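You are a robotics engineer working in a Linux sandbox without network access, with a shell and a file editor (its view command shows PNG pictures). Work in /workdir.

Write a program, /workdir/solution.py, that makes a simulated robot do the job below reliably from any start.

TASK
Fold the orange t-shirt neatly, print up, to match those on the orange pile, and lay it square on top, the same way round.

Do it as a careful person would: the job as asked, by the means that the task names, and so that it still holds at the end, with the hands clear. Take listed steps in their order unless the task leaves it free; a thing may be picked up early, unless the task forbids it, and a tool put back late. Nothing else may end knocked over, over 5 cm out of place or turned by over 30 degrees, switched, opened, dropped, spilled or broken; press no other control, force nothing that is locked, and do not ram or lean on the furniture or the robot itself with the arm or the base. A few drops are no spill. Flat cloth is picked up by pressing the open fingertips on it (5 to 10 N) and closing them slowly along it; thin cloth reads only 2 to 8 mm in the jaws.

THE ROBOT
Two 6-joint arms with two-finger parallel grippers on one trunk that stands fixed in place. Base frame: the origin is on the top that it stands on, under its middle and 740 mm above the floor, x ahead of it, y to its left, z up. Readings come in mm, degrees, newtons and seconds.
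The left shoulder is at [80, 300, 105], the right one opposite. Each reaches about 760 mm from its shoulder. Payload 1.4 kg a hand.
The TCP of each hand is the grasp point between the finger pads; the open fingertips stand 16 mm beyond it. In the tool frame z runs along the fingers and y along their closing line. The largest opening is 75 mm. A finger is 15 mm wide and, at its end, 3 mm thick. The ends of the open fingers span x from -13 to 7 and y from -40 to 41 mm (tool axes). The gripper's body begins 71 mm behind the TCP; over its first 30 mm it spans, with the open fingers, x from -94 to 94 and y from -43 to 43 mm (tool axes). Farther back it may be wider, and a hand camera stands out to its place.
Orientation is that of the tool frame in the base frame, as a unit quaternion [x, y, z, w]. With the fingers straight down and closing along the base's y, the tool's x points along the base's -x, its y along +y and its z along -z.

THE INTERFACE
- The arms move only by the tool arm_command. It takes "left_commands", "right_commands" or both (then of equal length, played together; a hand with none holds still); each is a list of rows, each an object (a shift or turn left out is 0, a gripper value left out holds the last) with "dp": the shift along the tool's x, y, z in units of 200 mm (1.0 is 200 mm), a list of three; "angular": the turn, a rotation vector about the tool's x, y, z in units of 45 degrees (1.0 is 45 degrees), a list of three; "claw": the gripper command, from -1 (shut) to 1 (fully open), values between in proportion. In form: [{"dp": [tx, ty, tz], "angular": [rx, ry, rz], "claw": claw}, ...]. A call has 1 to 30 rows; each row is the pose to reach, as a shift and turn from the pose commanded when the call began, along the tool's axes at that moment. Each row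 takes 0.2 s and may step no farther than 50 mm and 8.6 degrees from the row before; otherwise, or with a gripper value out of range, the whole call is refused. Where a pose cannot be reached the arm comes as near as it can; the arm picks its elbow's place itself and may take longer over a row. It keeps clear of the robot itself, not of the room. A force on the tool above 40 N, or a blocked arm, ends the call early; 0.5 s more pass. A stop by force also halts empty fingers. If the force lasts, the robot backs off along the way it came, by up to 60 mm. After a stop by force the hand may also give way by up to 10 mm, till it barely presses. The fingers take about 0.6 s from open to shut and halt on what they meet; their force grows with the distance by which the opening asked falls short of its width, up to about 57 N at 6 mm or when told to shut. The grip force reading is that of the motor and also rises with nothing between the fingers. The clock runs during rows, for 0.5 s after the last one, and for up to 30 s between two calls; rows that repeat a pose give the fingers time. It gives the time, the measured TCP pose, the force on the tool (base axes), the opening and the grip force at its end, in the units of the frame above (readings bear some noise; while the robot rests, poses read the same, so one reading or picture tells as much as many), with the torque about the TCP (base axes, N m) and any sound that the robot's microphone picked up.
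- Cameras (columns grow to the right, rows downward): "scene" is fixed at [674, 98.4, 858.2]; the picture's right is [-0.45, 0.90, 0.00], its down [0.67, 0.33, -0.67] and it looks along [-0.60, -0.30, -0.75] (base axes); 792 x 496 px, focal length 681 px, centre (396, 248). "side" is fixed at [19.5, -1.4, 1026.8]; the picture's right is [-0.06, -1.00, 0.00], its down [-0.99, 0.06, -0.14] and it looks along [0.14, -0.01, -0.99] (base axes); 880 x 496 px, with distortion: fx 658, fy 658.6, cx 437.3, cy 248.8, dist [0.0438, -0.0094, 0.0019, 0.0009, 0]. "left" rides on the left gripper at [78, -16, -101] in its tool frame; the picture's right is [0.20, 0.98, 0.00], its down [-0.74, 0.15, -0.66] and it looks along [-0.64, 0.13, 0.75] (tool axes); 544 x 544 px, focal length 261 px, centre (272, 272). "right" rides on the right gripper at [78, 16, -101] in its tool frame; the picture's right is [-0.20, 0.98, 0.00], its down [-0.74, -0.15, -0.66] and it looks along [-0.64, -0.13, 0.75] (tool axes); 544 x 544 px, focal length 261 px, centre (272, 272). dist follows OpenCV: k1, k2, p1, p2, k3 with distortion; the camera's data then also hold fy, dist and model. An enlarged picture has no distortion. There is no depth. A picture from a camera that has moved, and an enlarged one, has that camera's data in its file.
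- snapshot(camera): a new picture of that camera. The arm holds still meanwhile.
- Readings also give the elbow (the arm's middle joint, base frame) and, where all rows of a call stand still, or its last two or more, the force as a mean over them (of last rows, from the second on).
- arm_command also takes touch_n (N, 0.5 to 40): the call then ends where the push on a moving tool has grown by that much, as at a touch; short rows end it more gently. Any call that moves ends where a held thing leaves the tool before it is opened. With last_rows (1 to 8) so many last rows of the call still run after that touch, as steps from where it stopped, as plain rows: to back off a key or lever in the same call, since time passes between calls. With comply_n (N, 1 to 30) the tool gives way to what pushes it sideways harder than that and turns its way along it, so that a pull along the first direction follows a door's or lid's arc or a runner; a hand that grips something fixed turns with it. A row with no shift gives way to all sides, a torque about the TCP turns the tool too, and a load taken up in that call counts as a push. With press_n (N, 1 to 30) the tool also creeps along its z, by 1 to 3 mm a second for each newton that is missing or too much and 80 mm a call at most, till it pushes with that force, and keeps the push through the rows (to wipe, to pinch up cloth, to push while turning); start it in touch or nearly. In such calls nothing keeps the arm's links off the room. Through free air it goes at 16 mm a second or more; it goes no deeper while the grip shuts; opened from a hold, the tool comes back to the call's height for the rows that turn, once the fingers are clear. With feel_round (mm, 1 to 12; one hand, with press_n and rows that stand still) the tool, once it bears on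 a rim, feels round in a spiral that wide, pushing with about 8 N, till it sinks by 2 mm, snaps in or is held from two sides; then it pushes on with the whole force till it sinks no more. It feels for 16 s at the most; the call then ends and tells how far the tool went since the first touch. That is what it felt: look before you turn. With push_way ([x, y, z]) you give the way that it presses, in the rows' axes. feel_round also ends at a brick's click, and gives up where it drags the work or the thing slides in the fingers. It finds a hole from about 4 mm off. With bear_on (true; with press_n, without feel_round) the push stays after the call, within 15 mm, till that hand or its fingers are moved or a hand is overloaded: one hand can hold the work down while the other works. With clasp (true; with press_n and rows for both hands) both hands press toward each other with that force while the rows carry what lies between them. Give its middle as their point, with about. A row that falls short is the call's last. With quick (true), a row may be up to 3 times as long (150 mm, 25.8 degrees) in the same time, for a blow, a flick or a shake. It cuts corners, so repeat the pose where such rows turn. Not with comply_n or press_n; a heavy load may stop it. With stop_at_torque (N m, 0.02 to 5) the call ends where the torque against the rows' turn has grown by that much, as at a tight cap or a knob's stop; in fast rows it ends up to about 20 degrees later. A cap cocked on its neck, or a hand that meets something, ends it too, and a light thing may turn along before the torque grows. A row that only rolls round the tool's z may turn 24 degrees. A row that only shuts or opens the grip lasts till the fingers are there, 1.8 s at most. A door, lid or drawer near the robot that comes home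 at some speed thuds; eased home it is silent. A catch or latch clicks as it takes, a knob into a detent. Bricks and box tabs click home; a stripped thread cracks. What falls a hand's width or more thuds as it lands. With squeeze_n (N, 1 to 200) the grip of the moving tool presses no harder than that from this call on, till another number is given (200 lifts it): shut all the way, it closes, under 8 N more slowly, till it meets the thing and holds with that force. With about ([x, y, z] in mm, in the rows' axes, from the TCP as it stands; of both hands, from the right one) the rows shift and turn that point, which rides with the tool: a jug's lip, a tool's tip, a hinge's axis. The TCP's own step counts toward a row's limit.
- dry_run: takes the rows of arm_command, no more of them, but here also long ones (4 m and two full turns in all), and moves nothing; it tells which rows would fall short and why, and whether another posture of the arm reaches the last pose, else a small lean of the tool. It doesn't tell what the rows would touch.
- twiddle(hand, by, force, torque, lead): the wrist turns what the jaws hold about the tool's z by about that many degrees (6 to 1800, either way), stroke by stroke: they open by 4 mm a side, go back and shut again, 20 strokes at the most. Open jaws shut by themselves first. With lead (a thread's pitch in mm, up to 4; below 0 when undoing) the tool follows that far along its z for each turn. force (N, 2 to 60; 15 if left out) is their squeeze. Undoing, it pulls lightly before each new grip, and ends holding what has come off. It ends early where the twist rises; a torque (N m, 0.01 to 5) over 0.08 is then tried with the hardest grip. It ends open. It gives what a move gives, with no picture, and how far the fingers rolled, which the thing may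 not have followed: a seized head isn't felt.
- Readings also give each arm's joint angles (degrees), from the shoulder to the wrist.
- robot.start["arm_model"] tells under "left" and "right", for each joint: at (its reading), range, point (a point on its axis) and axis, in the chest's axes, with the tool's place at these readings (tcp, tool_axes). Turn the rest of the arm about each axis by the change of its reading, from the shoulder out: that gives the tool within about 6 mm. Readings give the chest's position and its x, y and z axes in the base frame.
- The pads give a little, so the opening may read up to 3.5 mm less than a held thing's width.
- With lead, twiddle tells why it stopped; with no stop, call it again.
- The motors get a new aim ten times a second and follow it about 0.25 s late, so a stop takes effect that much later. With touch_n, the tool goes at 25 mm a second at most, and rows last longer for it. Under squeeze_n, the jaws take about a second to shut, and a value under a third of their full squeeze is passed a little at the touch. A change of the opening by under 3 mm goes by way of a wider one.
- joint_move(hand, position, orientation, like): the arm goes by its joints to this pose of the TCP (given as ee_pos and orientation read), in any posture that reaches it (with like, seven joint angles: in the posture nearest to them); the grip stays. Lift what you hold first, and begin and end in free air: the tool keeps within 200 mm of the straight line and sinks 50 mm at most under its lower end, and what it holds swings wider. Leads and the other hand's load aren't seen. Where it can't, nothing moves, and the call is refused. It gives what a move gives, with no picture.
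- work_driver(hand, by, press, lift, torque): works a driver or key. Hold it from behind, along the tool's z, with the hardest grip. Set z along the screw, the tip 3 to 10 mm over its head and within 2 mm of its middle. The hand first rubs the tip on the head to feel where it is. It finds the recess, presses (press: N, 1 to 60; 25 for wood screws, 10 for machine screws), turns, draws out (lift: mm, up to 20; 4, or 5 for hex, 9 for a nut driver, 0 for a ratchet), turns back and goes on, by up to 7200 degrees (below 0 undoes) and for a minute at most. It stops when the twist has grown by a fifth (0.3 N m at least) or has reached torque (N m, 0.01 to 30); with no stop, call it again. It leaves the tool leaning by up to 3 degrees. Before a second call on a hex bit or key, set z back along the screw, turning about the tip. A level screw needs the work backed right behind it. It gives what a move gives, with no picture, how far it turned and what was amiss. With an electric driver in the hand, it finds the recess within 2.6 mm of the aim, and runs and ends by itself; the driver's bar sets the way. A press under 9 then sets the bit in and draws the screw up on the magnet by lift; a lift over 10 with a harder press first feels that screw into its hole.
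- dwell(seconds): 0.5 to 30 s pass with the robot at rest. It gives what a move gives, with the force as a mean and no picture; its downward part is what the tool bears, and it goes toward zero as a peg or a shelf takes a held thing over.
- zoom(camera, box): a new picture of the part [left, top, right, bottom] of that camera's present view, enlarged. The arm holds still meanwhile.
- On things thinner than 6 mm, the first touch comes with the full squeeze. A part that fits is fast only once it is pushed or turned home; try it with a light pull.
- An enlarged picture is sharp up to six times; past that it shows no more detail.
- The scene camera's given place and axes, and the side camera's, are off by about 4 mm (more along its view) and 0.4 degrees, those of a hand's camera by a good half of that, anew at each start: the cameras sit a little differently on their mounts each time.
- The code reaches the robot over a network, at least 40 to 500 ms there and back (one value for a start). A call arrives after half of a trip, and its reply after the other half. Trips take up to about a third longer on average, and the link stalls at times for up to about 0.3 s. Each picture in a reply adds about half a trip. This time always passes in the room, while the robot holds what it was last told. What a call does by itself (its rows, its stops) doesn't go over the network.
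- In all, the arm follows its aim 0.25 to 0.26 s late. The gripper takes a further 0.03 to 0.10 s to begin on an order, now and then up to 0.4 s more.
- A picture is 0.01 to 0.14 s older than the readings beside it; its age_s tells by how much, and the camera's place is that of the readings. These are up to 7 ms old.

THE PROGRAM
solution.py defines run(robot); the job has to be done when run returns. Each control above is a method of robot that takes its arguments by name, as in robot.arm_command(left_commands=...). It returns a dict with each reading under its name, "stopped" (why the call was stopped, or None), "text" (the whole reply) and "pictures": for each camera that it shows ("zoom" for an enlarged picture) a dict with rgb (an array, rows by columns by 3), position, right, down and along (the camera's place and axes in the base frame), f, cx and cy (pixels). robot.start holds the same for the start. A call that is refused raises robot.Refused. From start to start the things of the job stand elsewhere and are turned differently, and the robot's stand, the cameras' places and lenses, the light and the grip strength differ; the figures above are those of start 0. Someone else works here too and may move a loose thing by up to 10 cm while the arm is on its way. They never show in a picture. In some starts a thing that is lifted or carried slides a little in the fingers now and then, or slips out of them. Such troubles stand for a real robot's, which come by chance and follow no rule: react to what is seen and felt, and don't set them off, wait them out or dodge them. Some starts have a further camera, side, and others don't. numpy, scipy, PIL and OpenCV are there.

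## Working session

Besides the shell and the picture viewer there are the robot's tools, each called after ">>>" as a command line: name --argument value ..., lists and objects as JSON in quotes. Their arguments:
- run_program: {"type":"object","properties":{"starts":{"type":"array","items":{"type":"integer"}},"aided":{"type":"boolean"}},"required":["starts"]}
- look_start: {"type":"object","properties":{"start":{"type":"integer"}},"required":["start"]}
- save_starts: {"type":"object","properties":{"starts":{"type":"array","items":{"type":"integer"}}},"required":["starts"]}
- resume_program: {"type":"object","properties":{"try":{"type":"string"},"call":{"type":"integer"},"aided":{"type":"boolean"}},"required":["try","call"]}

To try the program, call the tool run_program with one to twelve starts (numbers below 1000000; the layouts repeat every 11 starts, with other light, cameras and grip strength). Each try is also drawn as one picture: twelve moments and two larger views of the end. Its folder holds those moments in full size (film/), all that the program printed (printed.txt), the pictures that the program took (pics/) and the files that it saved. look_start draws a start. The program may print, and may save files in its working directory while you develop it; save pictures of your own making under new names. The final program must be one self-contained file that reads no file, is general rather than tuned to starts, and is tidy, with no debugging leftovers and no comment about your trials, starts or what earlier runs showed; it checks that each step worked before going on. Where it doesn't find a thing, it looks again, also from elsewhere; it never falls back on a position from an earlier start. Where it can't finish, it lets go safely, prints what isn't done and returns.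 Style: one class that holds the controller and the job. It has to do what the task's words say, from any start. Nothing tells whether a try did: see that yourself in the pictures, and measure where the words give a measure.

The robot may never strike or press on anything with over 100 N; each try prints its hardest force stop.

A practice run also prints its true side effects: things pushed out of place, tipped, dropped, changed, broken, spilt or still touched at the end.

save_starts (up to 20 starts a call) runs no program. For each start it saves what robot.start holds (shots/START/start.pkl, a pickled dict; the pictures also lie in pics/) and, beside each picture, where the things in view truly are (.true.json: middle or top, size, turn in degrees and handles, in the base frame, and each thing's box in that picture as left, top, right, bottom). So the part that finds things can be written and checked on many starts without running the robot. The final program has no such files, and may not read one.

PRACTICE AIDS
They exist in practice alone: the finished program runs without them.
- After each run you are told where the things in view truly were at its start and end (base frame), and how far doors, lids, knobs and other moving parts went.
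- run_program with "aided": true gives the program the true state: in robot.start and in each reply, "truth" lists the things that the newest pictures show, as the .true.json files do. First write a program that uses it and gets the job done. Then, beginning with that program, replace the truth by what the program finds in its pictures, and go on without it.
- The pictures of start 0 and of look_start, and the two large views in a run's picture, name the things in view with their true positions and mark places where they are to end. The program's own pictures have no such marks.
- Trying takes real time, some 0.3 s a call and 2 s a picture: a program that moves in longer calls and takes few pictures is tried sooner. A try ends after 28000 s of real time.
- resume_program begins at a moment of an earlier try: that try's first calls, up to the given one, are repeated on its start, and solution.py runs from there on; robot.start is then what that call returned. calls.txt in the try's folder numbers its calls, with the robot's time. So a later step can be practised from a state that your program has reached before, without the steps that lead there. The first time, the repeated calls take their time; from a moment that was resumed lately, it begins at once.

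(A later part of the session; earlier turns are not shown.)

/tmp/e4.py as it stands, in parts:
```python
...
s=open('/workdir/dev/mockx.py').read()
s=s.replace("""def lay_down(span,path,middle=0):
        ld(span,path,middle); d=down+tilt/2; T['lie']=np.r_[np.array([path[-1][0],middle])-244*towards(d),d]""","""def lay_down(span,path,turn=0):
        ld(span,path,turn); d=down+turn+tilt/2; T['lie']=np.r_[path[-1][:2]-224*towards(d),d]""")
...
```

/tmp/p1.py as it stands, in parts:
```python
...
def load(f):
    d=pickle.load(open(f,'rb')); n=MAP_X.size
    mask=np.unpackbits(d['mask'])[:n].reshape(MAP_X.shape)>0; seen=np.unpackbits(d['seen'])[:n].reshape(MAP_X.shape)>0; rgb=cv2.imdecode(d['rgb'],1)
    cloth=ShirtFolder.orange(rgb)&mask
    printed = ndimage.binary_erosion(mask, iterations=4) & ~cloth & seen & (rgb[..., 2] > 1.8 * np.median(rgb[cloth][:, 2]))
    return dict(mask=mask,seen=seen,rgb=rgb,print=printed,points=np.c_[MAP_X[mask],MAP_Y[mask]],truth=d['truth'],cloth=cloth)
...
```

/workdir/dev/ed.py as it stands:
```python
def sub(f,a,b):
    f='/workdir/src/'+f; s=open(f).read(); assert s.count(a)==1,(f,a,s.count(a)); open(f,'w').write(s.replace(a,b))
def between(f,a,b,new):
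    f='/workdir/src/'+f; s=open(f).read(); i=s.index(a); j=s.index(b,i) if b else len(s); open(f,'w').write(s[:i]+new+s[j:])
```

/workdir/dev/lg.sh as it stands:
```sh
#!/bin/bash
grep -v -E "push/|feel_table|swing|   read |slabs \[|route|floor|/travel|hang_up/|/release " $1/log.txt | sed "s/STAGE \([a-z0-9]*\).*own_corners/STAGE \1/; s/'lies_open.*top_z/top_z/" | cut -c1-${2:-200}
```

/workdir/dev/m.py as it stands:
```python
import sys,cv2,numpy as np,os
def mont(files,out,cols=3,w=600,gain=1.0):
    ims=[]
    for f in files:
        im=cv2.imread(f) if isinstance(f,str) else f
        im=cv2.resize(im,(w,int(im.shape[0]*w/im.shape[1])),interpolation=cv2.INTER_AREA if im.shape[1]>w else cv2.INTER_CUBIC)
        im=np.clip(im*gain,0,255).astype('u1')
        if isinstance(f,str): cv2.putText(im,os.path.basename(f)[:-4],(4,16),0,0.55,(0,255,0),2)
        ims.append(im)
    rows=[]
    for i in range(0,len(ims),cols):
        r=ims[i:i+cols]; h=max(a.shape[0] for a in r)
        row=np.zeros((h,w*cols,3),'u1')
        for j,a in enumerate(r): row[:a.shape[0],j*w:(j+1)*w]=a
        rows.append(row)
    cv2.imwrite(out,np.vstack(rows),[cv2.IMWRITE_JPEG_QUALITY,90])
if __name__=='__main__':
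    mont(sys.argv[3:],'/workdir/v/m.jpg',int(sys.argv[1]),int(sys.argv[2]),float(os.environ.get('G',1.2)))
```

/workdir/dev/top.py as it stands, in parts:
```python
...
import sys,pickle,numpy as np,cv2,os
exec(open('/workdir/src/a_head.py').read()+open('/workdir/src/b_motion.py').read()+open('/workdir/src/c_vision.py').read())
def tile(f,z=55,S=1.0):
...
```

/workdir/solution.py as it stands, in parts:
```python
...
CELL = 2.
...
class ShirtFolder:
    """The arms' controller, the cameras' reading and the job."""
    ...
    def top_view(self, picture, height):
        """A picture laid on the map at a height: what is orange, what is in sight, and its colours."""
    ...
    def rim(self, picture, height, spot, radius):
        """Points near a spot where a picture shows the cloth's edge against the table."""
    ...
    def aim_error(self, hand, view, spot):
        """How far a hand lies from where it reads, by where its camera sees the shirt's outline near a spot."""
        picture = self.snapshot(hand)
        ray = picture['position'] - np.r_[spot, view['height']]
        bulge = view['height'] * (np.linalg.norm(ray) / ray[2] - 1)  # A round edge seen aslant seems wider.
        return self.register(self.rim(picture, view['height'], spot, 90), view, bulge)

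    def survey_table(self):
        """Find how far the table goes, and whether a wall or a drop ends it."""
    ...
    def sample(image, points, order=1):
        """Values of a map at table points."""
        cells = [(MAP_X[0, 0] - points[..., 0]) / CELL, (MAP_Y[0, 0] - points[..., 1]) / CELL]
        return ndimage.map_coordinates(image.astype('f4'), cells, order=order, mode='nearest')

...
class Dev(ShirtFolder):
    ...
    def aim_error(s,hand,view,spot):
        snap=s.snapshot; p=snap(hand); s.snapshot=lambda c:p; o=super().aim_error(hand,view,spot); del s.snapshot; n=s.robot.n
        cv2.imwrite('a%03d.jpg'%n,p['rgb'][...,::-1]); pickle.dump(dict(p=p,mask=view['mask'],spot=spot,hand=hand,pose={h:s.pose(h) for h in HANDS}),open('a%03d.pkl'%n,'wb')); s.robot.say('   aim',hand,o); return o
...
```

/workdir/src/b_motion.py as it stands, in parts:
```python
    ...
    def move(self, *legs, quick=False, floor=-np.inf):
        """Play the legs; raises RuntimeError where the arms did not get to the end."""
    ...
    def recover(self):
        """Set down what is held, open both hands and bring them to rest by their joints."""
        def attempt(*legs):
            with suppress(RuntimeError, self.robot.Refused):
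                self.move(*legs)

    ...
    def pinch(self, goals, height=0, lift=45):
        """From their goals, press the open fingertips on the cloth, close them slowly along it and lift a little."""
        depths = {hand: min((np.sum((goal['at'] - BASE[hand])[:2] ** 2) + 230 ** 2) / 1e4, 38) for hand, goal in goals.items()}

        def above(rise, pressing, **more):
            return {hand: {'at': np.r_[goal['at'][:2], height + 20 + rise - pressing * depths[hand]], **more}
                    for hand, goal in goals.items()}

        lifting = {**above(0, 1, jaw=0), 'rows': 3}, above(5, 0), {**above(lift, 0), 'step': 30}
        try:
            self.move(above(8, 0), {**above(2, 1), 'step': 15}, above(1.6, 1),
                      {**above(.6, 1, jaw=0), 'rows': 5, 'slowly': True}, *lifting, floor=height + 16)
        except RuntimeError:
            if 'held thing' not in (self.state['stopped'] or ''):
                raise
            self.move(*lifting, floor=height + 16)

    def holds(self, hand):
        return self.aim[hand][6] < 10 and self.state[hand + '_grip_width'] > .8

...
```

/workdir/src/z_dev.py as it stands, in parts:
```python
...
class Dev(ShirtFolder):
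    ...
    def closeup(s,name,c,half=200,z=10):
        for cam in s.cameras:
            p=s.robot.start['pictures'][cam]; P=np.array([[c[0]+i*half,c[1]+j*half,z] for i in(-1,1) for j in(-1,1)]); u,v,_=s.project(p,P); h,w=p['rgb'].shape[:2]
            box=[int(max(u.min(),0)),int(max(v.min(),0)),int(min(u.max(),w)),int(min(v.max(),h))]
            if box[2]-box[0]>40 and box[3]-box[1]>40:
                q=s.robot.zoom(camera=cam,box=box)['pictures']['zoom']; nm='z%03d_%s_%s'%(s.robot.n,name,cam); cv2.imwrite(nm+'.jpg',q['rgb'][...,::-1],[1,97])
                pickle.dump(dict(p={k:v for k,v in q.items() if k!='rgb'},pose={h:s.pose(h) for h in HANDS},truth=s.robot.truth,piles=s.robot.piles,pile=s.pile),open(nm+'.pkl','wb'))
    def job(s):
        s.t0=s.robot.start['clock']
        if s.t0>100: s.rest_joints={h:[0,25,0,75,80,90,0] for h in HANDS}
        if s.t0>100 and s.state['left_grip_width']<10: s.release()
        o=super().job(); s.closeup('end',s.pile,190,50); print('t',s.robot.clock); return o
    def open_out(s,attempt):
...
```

View /workdir/v/m.jpg

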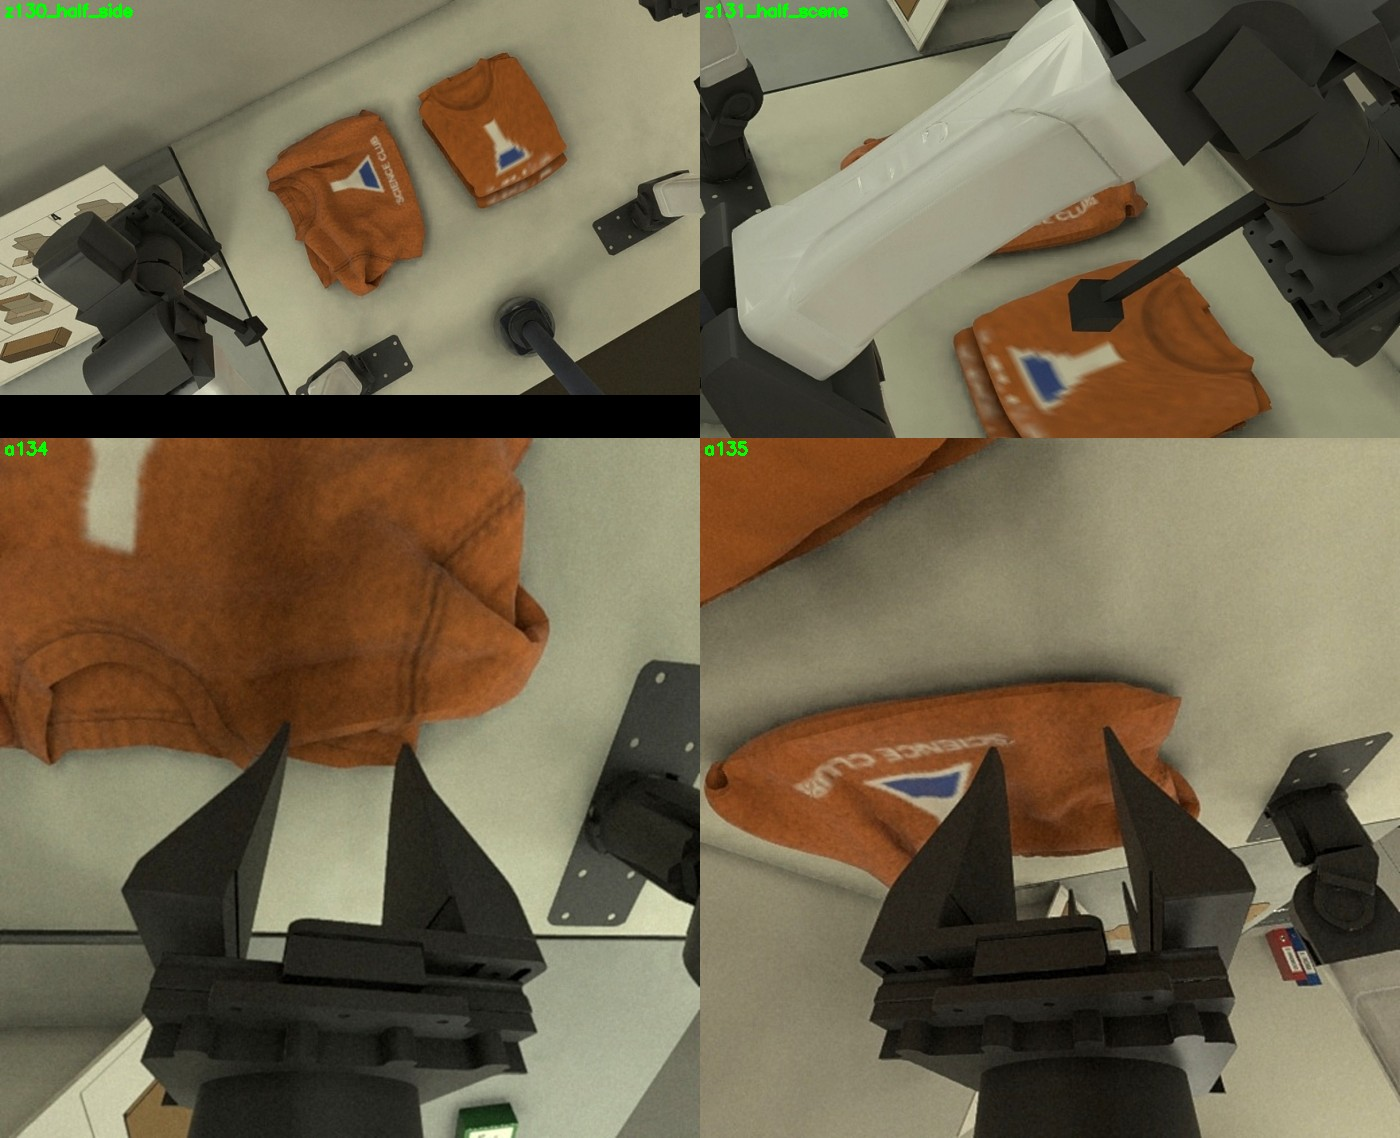

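```bash
cd /workdir; cat > /tmp/e.py <<'EOF'
exec(open('dev/ed.py').read())
between('src/b_motion.py',"        lifting = {**above(0, 1, jaw=0)","    def holds(",'''        closing = above(1.6, 1), {**above(.6, 1, jaw=0), 'rows': 5, 'slowly': True}
        lifting = {**above(0, 1, jaw=0), 'rows': 3}, above(5, 0), {**above(lift, 0), 'step': 30}
        legs = above(22, 0), {**above(2, 1), 'step': 12}, *closing, *lifting
        for tries_left in (2, 1, 0):
            try:
                return self.move(*legs, floor=height + 16)
            except RuntimeError:
                if not tries_left or not self.state['stopped']:
                    raise
                legs = lifting if 'held thing' in self.state['stopped'] else ({**above(2, 1), 'step': 4}, *closing, *lifting)

''')
sub('src/z_dev.py',"        o=super().job(); s.closeup","""        if s.t0>300:
            s.recover(); s.survey_table(); s.pile=s.home=np.array([341.,-120,0]); s.fetch_pile=lambda h:None
            print(s.attempt(s.stack,{'pose':np.array([0,0,90.])})); s.closeup('end',s.pile,190,50); return
        o=super().job(); s.closeup""")
EOF
python3 /tmp/e.py; cat dev/ed.py; sed -n '/def pinch(self/,/def holds/p' src/b_motion.py; cat src/{a_head,b_motion,c_vision,d_job,z_dev}.py > solution.py; python3 -c "import solution"
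```

```text
def sub(f,a,b):
    f='/workdir/src/'+f; s=open(f).read(); assert s.count(a)==1,(f,a,s.count(a)); open(f,'w').write(s.replace(a,b))
def between(f,a,b,new):
    f='/workdir/src/'+f; s=open(f).read(); i=s.index(a); j=s.index(b,i) if b else len(s); open(f,'w').write(s[:i]+new+s[j:])
    def pinch(self, goals, height=0, lift=45):
        """From their goals, press the open fingertips on the cloth, close them slowly along it and lift a little."""
        depths = {hand: min((np.sum((goal['at'] - BASE[hand])[:2] ** 2) + 230 ** 2) / 1e4, 38) for hand, goal in goals.items()}

        def above(rise, pressing, **more):
            return {hand: {'at': np.r_[goal['at'][:2], height + 20 + rise - pressing * depths[hand]], **more}
                    for hand, goal in goals.items()}

        lifting = {**above(0, 1, jaw=0), 'rows': 3}, above(5, 0), {**above(lift, 0), 'step': 30}
        try:
            self.move(above(8, 0), {**above(2, 1), 'step': 15}, above(1.6, 1),
                      {**above(.6, 1, jaw=0), 'rows': 5, 'slowly': True}, *lifting, floor=height + 16)
        except RuntimeError:
            if 'held thing' not in (self.state['stopped'] or ''):
                raise
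            self.move(*lifting, floor=height + 16)

    def holds(self, hand):
Traceback (most recent call last):
  File "/tmp/e.py", line 2, in <module>
    between('src/b_motion.py',"        lifting = {**above(0, 1, jaw=0)","    def holds(",'''        closing = above(1.6, 1), {**above(.6, 1, jaw=0), 'rows': 5, 'slowly': True}
    ~~~~~~~^^^^^^^^^^^^^^^^^^^^^^^^^^^^^^^^^^^^^^^^^^^^^^^^^^^^^^^^^^^^^^^^^^^^^^^^^^^^^^^^^^^^^^^^^^^^^^^^^^^^^^^^^^^^^^^^^^^^^^^^^^^^^^^^^^^^^^^^^^^^^^^^^^^^^^^^^^^^^^^^^^^^
            lifting = {**above(0, 1, jaw=0), 'rows': 3}, above(5, 0), {**above(lift, 0), 'step': 30}
            ^^^^^^^^^^^^^^^^^^^^^^^^^^^^^^^^^^^^^^^^^^^^^^^^^^^^^^^^^^^^^^^^^^^^^^^^^^^^^^^^^^^^^^^^
    ...<8 lines>...
    
    
    ''')
    ^^^^
  File "<string>", line 4, in between
FileNotFoundError: [Errno 2] No such file or directory: '/workdir/src/src/b_motion.py'
```

>>> resume_program --try "029_start18" --call 177 --aided true

```text
start 18: the program ran to its end; ended at 434 s after 52 calls; force stops 0; side effects: club pile was pushed out of place; picture: runs/030_start18/film.png
truly, at the start (base frame, mm): orange t-shirt middle [207.0, -116.0, 30.0], its own corners (two of the hem, then the upper outer ends) [[134.0, -82.0, 2.0], [191.0, -142.0, 4.0], [180.0, -198.0, 1.0], [169.0, -19.0, 1.0]], the middle of its top edge [301.0, -158.0, 9.0], 18% lying open; folded orange t-shirt middle [248.0, -518.0, 10.0], turned -93.0 degrees; folded orange t-shirt middle [240.0, -520.0, 31.0], turned -91.0 degrees
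truly, at the end (base frame, mm): orange t-shirt middle [356.0, 163.0, 14.0], its own corners (two of the hem, then the upper outer ends) [[222.0, 274.0, 2.0], [442.0, 235.0, 5.0], [390.0, 174.0, 1.0], [203.0, 167.0, 1.0]], the middle of its top edge [381.0, 271.0, 6.0], 35% lying open; folded orange t-shirt middle [340.0, -130.0, 31.0], turned -89.0 degrees; folded orange t-shirt middle [327.0, -126.0, 10.0], turned -89.0 degrees
truly, parts that move: brown mailer right inner wall turns from 90 (shut) to 0 (open) degrees: 0 at the start, 0 to 0 on the way, 0 at the end; brown mailer right back ear turns from 90 (shut) to 0 (open) degrees: 0 at the start, 0 to 0 on the way, 0 at the end; brown mailer right wall top turns from 90 (shut) to 0 (open) degrees: 0 at the start, 0 to 0 on the way, 0 at the end
Traceback (most recent call last):
  File "solution.py", line 1399, in run
    try: Dev(spy).run()
         ~~~~~~~~~~~~^^
  File "solution.py", line 1282, in run
    undone = self.job()
  File "solution.py", line 1386, in job
    o=super().job(); s.closeup('end',s.pile,190,50); print('t',s.robot.clock); return o
                     ~~~~~~~~~^^^^^^^^^^^^^^^^^^^^^
  File "solution.py", line 1377, in closeup
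    p=s.robot.start['pictures'][cam]; P=np.array([[c[0]+i*half,c[1]+j*half,z] for i in(-1,1) for j in(-1,1)]); u,v,_=s.project(p,P); h,w=p['rgb'].shape[:2]
                                                   ~^^^
TypeError: 'NoneType' object is not subscriptable
```

```bash
cd /workdir; sed -i "s#'src/#'#g" /tmp/e.py; python3 /tmp/e.py && cat src/{a_head,b_motion,c_vision,d_job,z_dev}.py > solution.py && python3 -c "import solution" && grep -c "s.t0>300" solution.py
```

```text
1
```

>>> resume_program --try "029_start18" --call 177 --aided true

```text
start 18: the program ran to its end; ended at 414 s after 59 calls; force stops 0; side effects: club pile was pushed out of place; picture: runs/031_start18/film.png
truly, at the start (base frame, mm): orange t-shirt middle [207.0, -116.0, 30.0], its own corners (two of the hem, then the upper outer ends) [[134.0, -82.0, 2.0], [191.0, -142.0, 4.0], [180.0, -198.0, 1.0], [169.0, -19.0, 1.0]], the middle of its top edge [301.0, -158.0, 9.0], 18% lying open; folded orange t-shirt middle [248.0, -518.0, 10.0], turned -93.0 degrees; folded orange t-shirt middle [240.0, -520.0, 31.0], turned -91.0 degrees
truly, at the end (base frame, mm): orange t-shirt middle [346.0, -106.0, 55.0], its own corners (two of the hem, then the upper outer ends) [[445.0, -21.0, 19.0], [437.0, -122.0, 44.0], [376.0, -121.0, 42.0], [370.0, -133.0, 59.0]], the middle of its top edge [466.0, -105.0, 45.0], 27% lying open; folded orange t-shirt middle [342.0, -131.0, 31.0], turned -89.0 degrees; folded orange t-shirt middle [328.0, -127.0, 10.0], turned -89.0 degrees
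False
The shirt lies folded on its pile.
```

```bash
cd /workdir; bash dev/lg.sh runs/031_start18 220; ls runs/031_start18/*.jpg
```

```text
#5 job/recover 3 t=321/3 l[322, 344, 359] F[1, 0, 1] w45.1 
#6 recover/attempt 1 t=322/4 l[322, 344, 359] F[0, 0, 2] w45.1 
#7 job/recover 3 t=323/4 r[320, -342, 358] F[-1, 0, -6] w45.1 
#8 recover/attempt 1 t=324/5 r[320, -342, 358] F[-2, 0, -7] w45.1 
#9 joint_move []
#10 joint_move []
   T [[222, 274, 2], [442, 235, 5], [390, 174, 1], [203, 167, 1]] [381, 271, 6] 0.4 50.0
   look measure area 63284 print 1197
   NOTE measured [378.0, 277.9, 264.3] 264.0 -6.6 231.1 2.3 -120.4 195.1 tops [999, 999, 108, 24, -5, -8, -8, 0, 5, 5, 5, 3, 11, 11, 11, 15, 47]
   STAGE half': [[222.0, 274.0, 2.0], [442.0, 235.0, 5.0], [390.0, 174.0, 1.0], [203.0, 167.0, 1.0]], 'lies_open': 0.35, 'neck': [381.0, 271.0, 6.0]}
   aim left [-1.7, 0.3]
   aim right [0.0, 0.0]
#21 pinch/pinch 16 t=343/54 l[271, 252, 33] F[0, 0, -2] w5.6 r[255, 65, 34] F[0, -2, -2] w0.0 
   PINCH None ('left', [271, 253], 84, [-1, -19]) ('right', [251, 66], 84, [1, 19])
#22 pinch_any/pinch_any 5 t=345/64 r[256, 67, 55] F[0, 0, -1] w55.2 
#23 pinch/pinch 16 t=355/106 r[256, 63, 33] F[1, 0, 0] w0.0 ['stopped in row 16 (right hand): the held thing left the tool; the commanded pose is now the measured one']
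#24 pinch/pinch 5 t=357/114 r[254, 66, 31] F[-1, -3, -2] w0.0 
   PINCH None ('right', [251, 66], 84, [1, 19])
#25 pinch_any/pinch_any 5 t=359/122 r[255, 68, 53] F[0, 0, -2] w64.7 
#26 pinch/pinch 16 t=364/144 r[254, 69, 33] F[0, -3, -2] w1.7 
   PINCH None ('right', [251, 66], 84, [1, 19])
#27 pinch_any/pinch_any 5 t=366/152 r[255, 71, 55] F[1, 0, -1] w75.0 
#28 pinch/pinch 16 t=370/166 r[257, 71, 24] F[1, 0, 1] w30.5 ['stopped in row 9 (right hand): the held thing left the tool; the commanded pose is now the measured one']
#29 pinch/pinch 5 t=372/174 r[252, 66, 28] F[0, -1, -2] w3.4 
   PINCH None ('right', [251, 66], 84, [1, 19])
#30 stack/fold_sides 30 t=380/214 l[402, 22, 421] F[-2, 0, -3] w5.0 r[245, -74, 434] F[1, 2, 5] w3.1 
#31 stack/fold_sides 5 t=381/223 l[412, -76, 423] F[0, 0, 1] w4.5 r[234, -109, 433] F[0, 0, 4] w3.1 
   STAGE hang': [[449.0, -64.0, 400.0], [442.0, -46.0, 159.0], [378.0, -104.0, 76.0], [371.0, -76.0, 277.0]], 'lies_open': 0.1, 'neck': [467.0, -84.0, 344.0]}
#34 fold_sides/follow 2 t=383/233 l[410, -94, 407] F[-7, 5, -8] w4.5 r[225, -108, 414] F[1, -1, 2] w3.1 
#35 fold_sides/follow 5 t=385/241 l[406, -161, 318] F[0, 0, 0] w4.5 r[226, -184, 311] F[1, 0, 3] w3.1 
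#36 fold_sides/follow 5 t=387/254 l[409, -235, 230] F[-7, 8, -5] w4.5 r[231, -247, 246] F[1, 1, 2] w3.1 
   STAGE zed': [[446.0, -219.0, 192.0], [432.0, -118.0, 43.0], [375.0, -120.0, 43.0], [362.0, -203.0, 82.0]], 'lies_open': 0.19, 'neck': [462.0, -244.0, 135.0]}
#39 fold_sides/follow 4 t=389/269 l[415, -154, 186] F[8, -5, 1] w4.5 r[223, -163, 199] F[2, 0, 3] w3.1 
#40 fold_sides/follow 4 t=390/281 l[421, -69, 156] F[7, -3, 0] w4.2 r[223, -83, 161] F[1, 0, 2] w3.1 
#41 fold_sides/follow 4 t=392/294 l[418, -20, 113] F[0, -1, 1] w4.2 r[222, -33, 104] F[2, 0, 2] w3.1 
#42 fold_sides/follow 2 t=393/304 l[413, -4, 72] F[-7, 1, 0] w4.2 r[225, -16, 77] F[0, 0, 2] w3.1 
#43 fold_sides/follow 1 t=394/311 l[414, -5, 75] F[-7, 2, 0] w4.2 r[227, -15, 77] F[0, 0, 3] w3.1 
   STAGE lay': [[441.0, -7.0, 29.0], [435.0, -120.0, 43.0], [375.0, -120.0, 42.0], [368.0, -132.0, 58.0]], 'lies_open': 0.27, 'neck': [464.0, -100.0, 50.0]}
   STAGE laid': [[445.0, -21.0, 19.0], [437.0, -122.0, 44.0], [376.0, -121.0, 42.0], [370.0, -133.0, 59.0]], 'lies_open': 0.27, 'neck': [466.0, -105.0, 45.0]}
   NOTE laid [21.1, 28.9, 1.2] flask [-1.3, 32.4] over [[32.3, 8.6], [69.9, 62.4]] 94.2
runs/031_start18/a019.jpg
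runs/031_start18/a020.jpg
runs/031_start18/h050.jpg
runs/031_start18/h052.jpg
runs/031_start18/h054.jpg
runs/031_start18/z015_half_side.jpg
runs/031_start18/z016_half_scene.jpg
runs/031_start18/z032_hang_side.jpg
runs/031_start18/z033_hang_scene.jpg
runs/031_start18/z037_zed_side.jpg
runs/031_start18/z038_zed_scene.jpg
runs/031_start18/z044_lay_side.jpg
runs/031_start18/z045_lay_scene.jpg
runs/031_start18/z056_laid_side.jpg
runs/031_start18/z057_laid_scene.jpg
runs/031_start18/z058_end_side.jpg
runs/031_start18/z059_end_scene.jpg
```

```bash
cd /workdir/runs/031_start18; python3 ../../dev/m.py 3 620 z032_hang_side.jpg z037_zed_side.jpg z044_lay_side.jpg z033_hang_scene.jpg z038_zed_scene.jpg z045_lay_scene.jpg z056_laid_side.jpg z057_laid_scene.jpg h050.jpg
```

```text
(no output)
```

View /workdir/v/m.jpg

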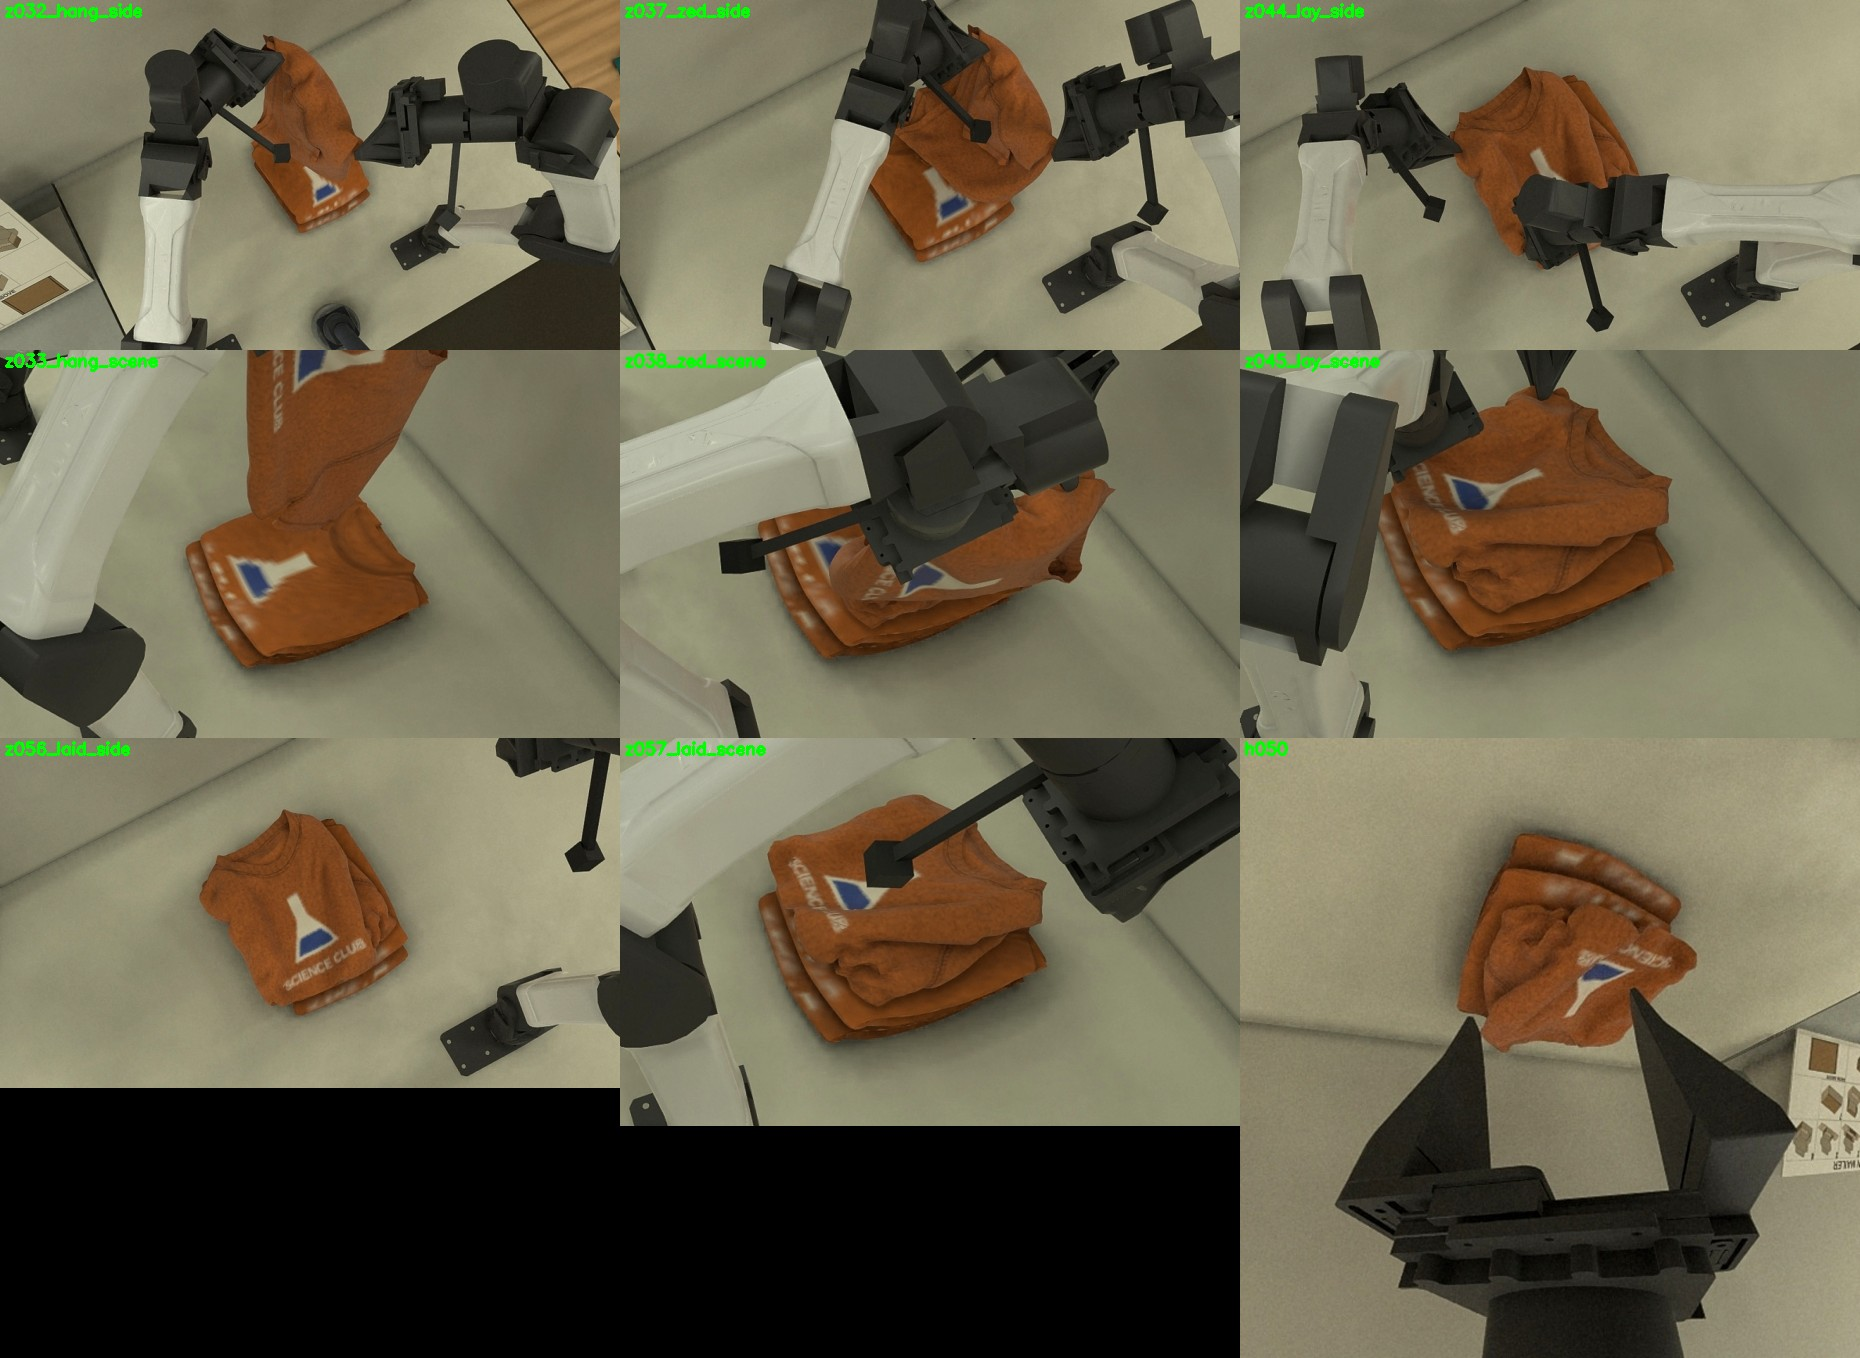

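```bash
cd /workdir/runs/031_start18; python3 ../../dev/m.py 2 900 z056_laid_side.jpg z057_laid_scene.jpg z033_hang_scene.jpg h052.jpg; python3 -c "
from PIL import Image
print(Image.open('z057_laid_scene.jpg').size)"
```

```text
(792, 496)
```

View /workdir/v/m.jpg

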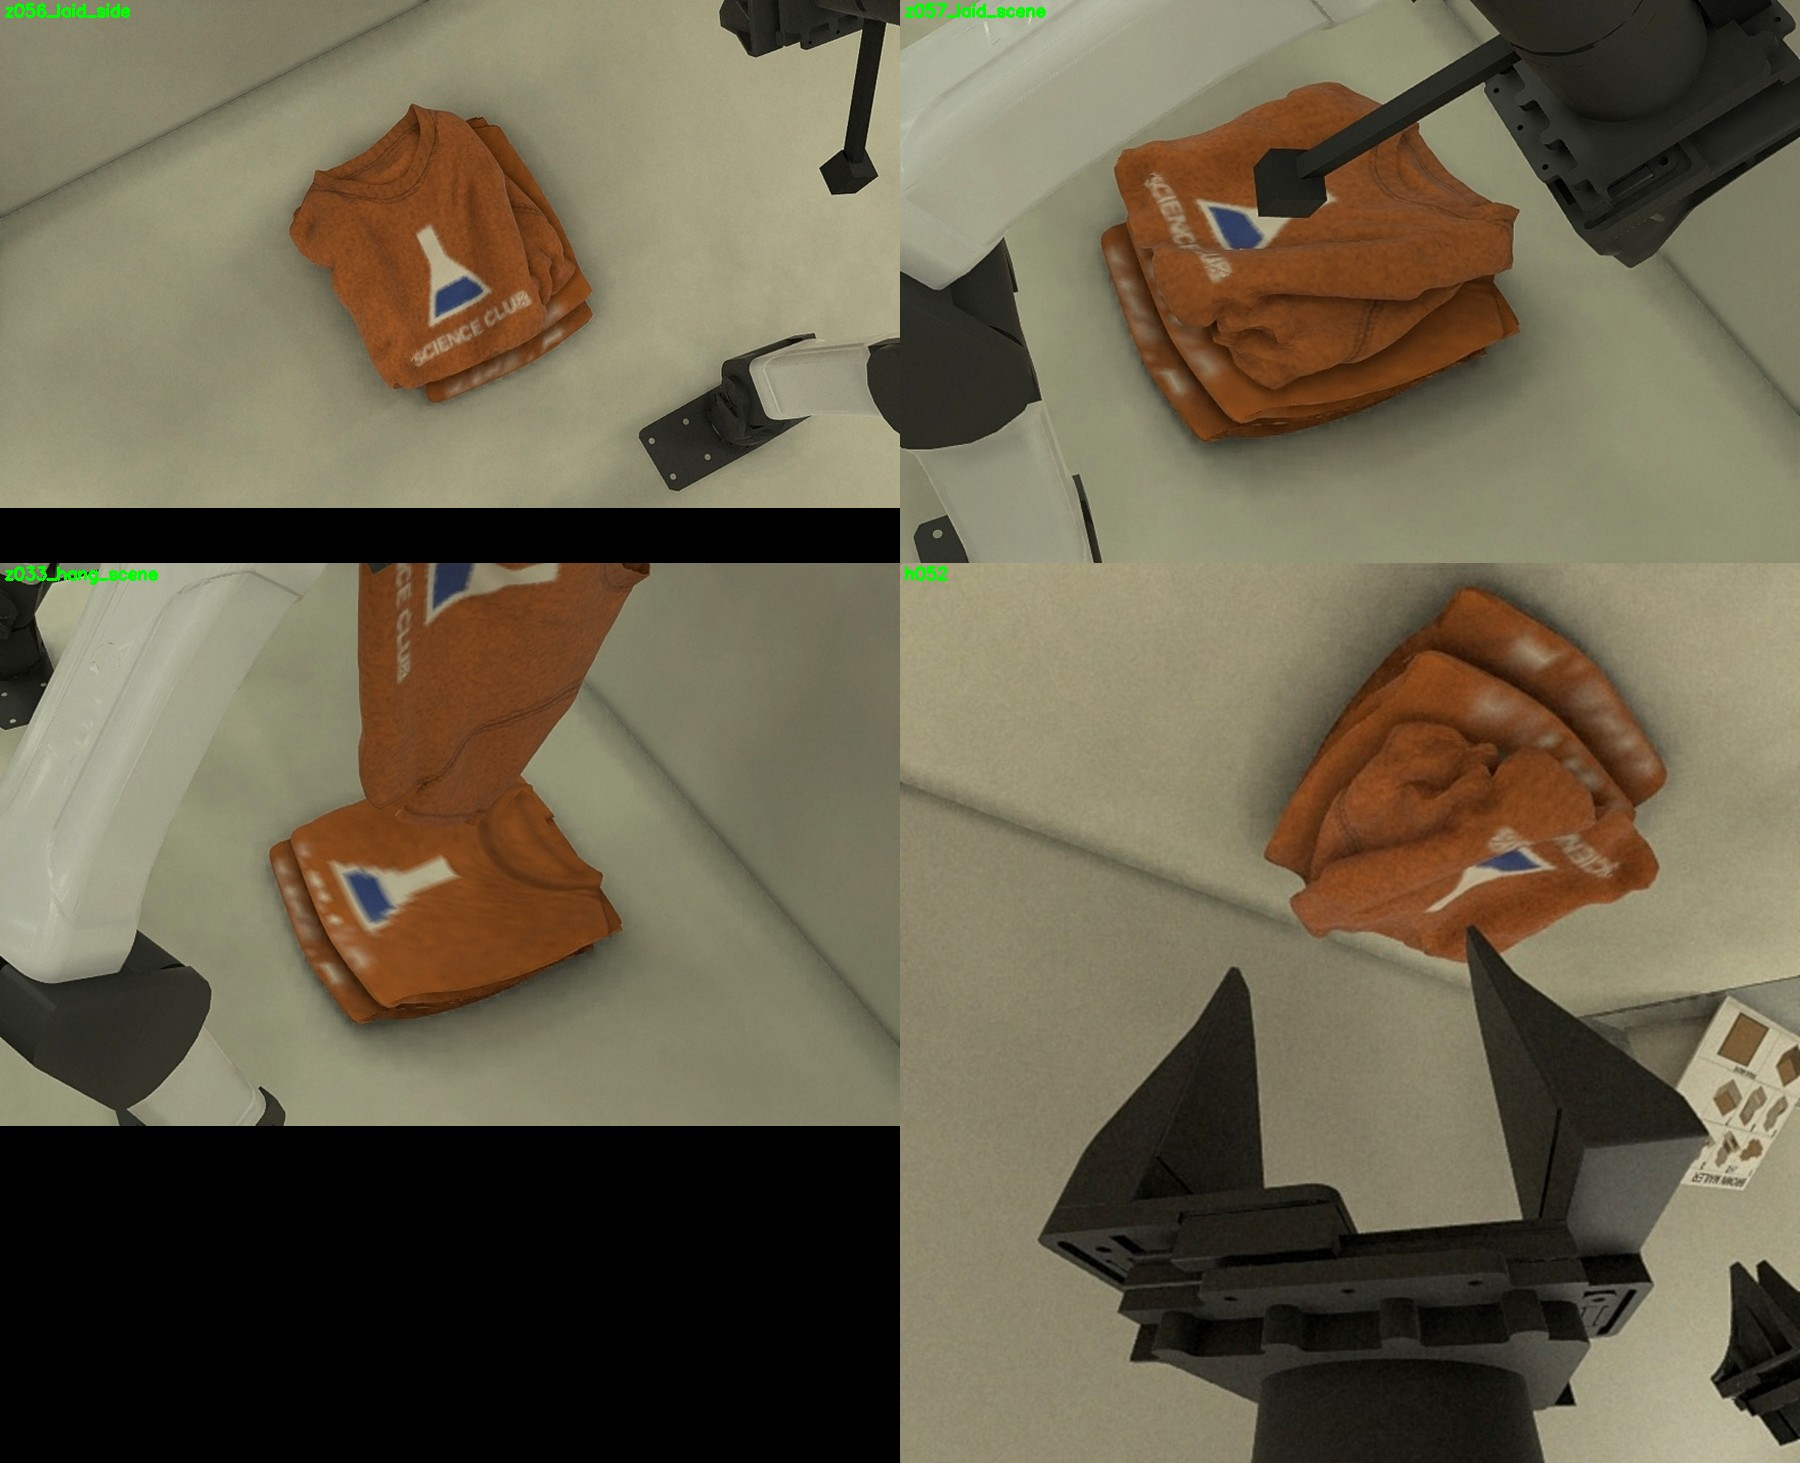

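```bash
cd /workdir; cat /tmp/p1.py; cat > /tmp/a1.py <<'EOF'
import sys,pickle,glob; sys.path.insert(0,'/workdir')
from solution import *
outs=[]
for f in sys.argv[1:]:
    d=pickle.load(open(f,'rb')); s=ShirtFolder.__new__(ShirtFolder); s.pose=lambda h:d['pose'][h]
    p=d['p']; mask=d['mask']; spot=d['spot']
    view={'outside':CELL*(ndimage.distance_transform_edt(~mask)-ndimage.distance_transform_edt(mask)),'height':10}
    cloth,seen,rgb=s.top_view(p,10); rim=s.rim(p,10,spot,90)
    s.snapshot=lambda h:p
    print(f,d['hand'],np.int_(spot),np.int_(d['pose'][d['hand']][0]),np.int_(p['position']),len(rim),np.percentile(s.sample(view['outside'],rim),[5,50,95]) if len(rim) else None,s.aim_error(d['hand'],view,spot))
    im=rgb[...,::-1].copy(); c=max(cv2.findContours(mask.astype('u1'),0,1)[0],key=len); cv2.drawContours(im,[c],0,(0,255,0),1)
    px=lambda p:(int((860-p[1])/2),int((680-p[0])/2))
    for r in rim: im[px(r)[1],px(r)[0]]=(255,0,0)
    cv2.circle(im,px(spot),3,(255,255,0),1); u,v=px(spot); outs.append(cv2.resize(im[v-90:v+90,u-90:u+90],None,fx=2.5,fy=2.5))
while len(outs)%4: outs.append(outs[0]*0)
cv2.imwrite('/workdir/v/m.jpg',np.vstack([np.hstack(outs[i:i+4]) for i in range(0,len(outs),4)]))
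EOF
python3 /tmp/a1.py runs/029_start18/a*.pkl runs/031_start18/a*.pkl
```

```text
import glob,pickle
exec(open('/workdir/dev/mock.py').read().split("class R:")[0])
def load(f):
    d=pickle.load(open(f,'rb')); n=MAP_X.size
    mask=np.unpackbits(d['mask'])[:n].reshape(MAP_X.shape)>0; seen=np.unpackbits(d['seen'])[:n].reshape(MAP_X.shape)>0; rgb=cv2.imdecode(d['rgb'],1)
    cloth=ShirtFolder.orange(rgb)&mask
    printed = ndimage.binary_erosion(mask, iterations=4) & ~cloth & seen & (rgb[..., 2] > 1.8 * np.median(rgb[cloth][:, 2]))
    return dict(mask=mask,seen=seen,rgb=rgb,print=printed,points=np.c_[MAP_X[mask],MAP_Y[mask]],truth=d['truth'],cloth=cloth)
if __name__=='__main__':
  F=ShirtFolder.__new__(ShirtFolder); tiles=[]; seenk=set()
  for f in sorted(glob.glob('/workdir/runs/0[12]*/v*.pkl')):
    try: v=load(f)
    except Exception as e: continue
    fl=F.find_flask(v)
    if fl is None or v['mask'].sum()*4<85000: continue
    k=f.split('/')[-2].split('_')[1]
    if sum(1 for a in seenk if a[0]==k)>=2: continue
    seenk.add((k,f))
    i,j=int((680-fl[0])/2),int((860-fl[1])/2)
    a=v['rgb'][max(i-55,0):i+55,j-55:j+55,::-1]; 
    if a.shape[:2]!=(110,110): continue
    b=v['print'][i-55:i+55,j-55:j+55]; t=cv2.resize(np.hstack([a,np.dstack([b*255]*3).astype('u1')]),None,fx=1.7,fy=1.7); cv2.putText(t,f[14:-4],(2,12),0,.4,(0,255,0),1); tiles.append(t); print(f)
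  tiles=tiles[:30]; tiles+=[0*tiles[0]]*(-len(tiles)%5)
  cv2.imwrite('/workdir/v/m.jpg',np.vstack([np.hstack(tiles[i:i+5]) for i in range(0,len(tiles),5)]))
runs/029_start18/a031.pkl left [243 157] [239 166  75] [217 252 160] 148 [-108.84593506   -6.3245554    -4.        ] [-3.3727295   5.33143979]
runs/029_start18/a032.pkl right [ 278 -112] [ 272 -123   76] [ 272 -212  160] 79 [-14.14213562 -12.          -2.        ] [  0.52187116 -12.67651901]
runs/029_start18/a051.pkl left [401 -11] [397 -13  83] [320 -66 169] 115 [-4.  6. 16.] [-9.07832697 19.30009778]
runs/029_start18/a052.pkl right [240 -90] [229 -96  74] [ 112 -137  101] 37 [-17.11133575  -8.94427204  -6.        ] [  0.20500651 -15.98118551]
runs/029_start18/a134.pkl left [269 248] [262 255  77] [281 214 195] 134 [-10.          -2.82842708   2.        ] [-3.07273736  0.35662687]
runs/029_start18/a135.pkl right [252  72] [247  58  77] [224 -40 144] 69 [-56.67689209  60.82762527  72.08846283] [0. 0.]
runs/031_start18/a019.pkl left [269 248] [261 256  76] [280 217 195] 133 [-10.          -2.82842708   2.        ] [-1.74386362  0.30707512]
runs/031_start18/a020.pkl right [252  72] [245  58  79] [222 -40 145] 72 [-61.6861248   33.82808876  71.57483253] [0. 0.]
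```

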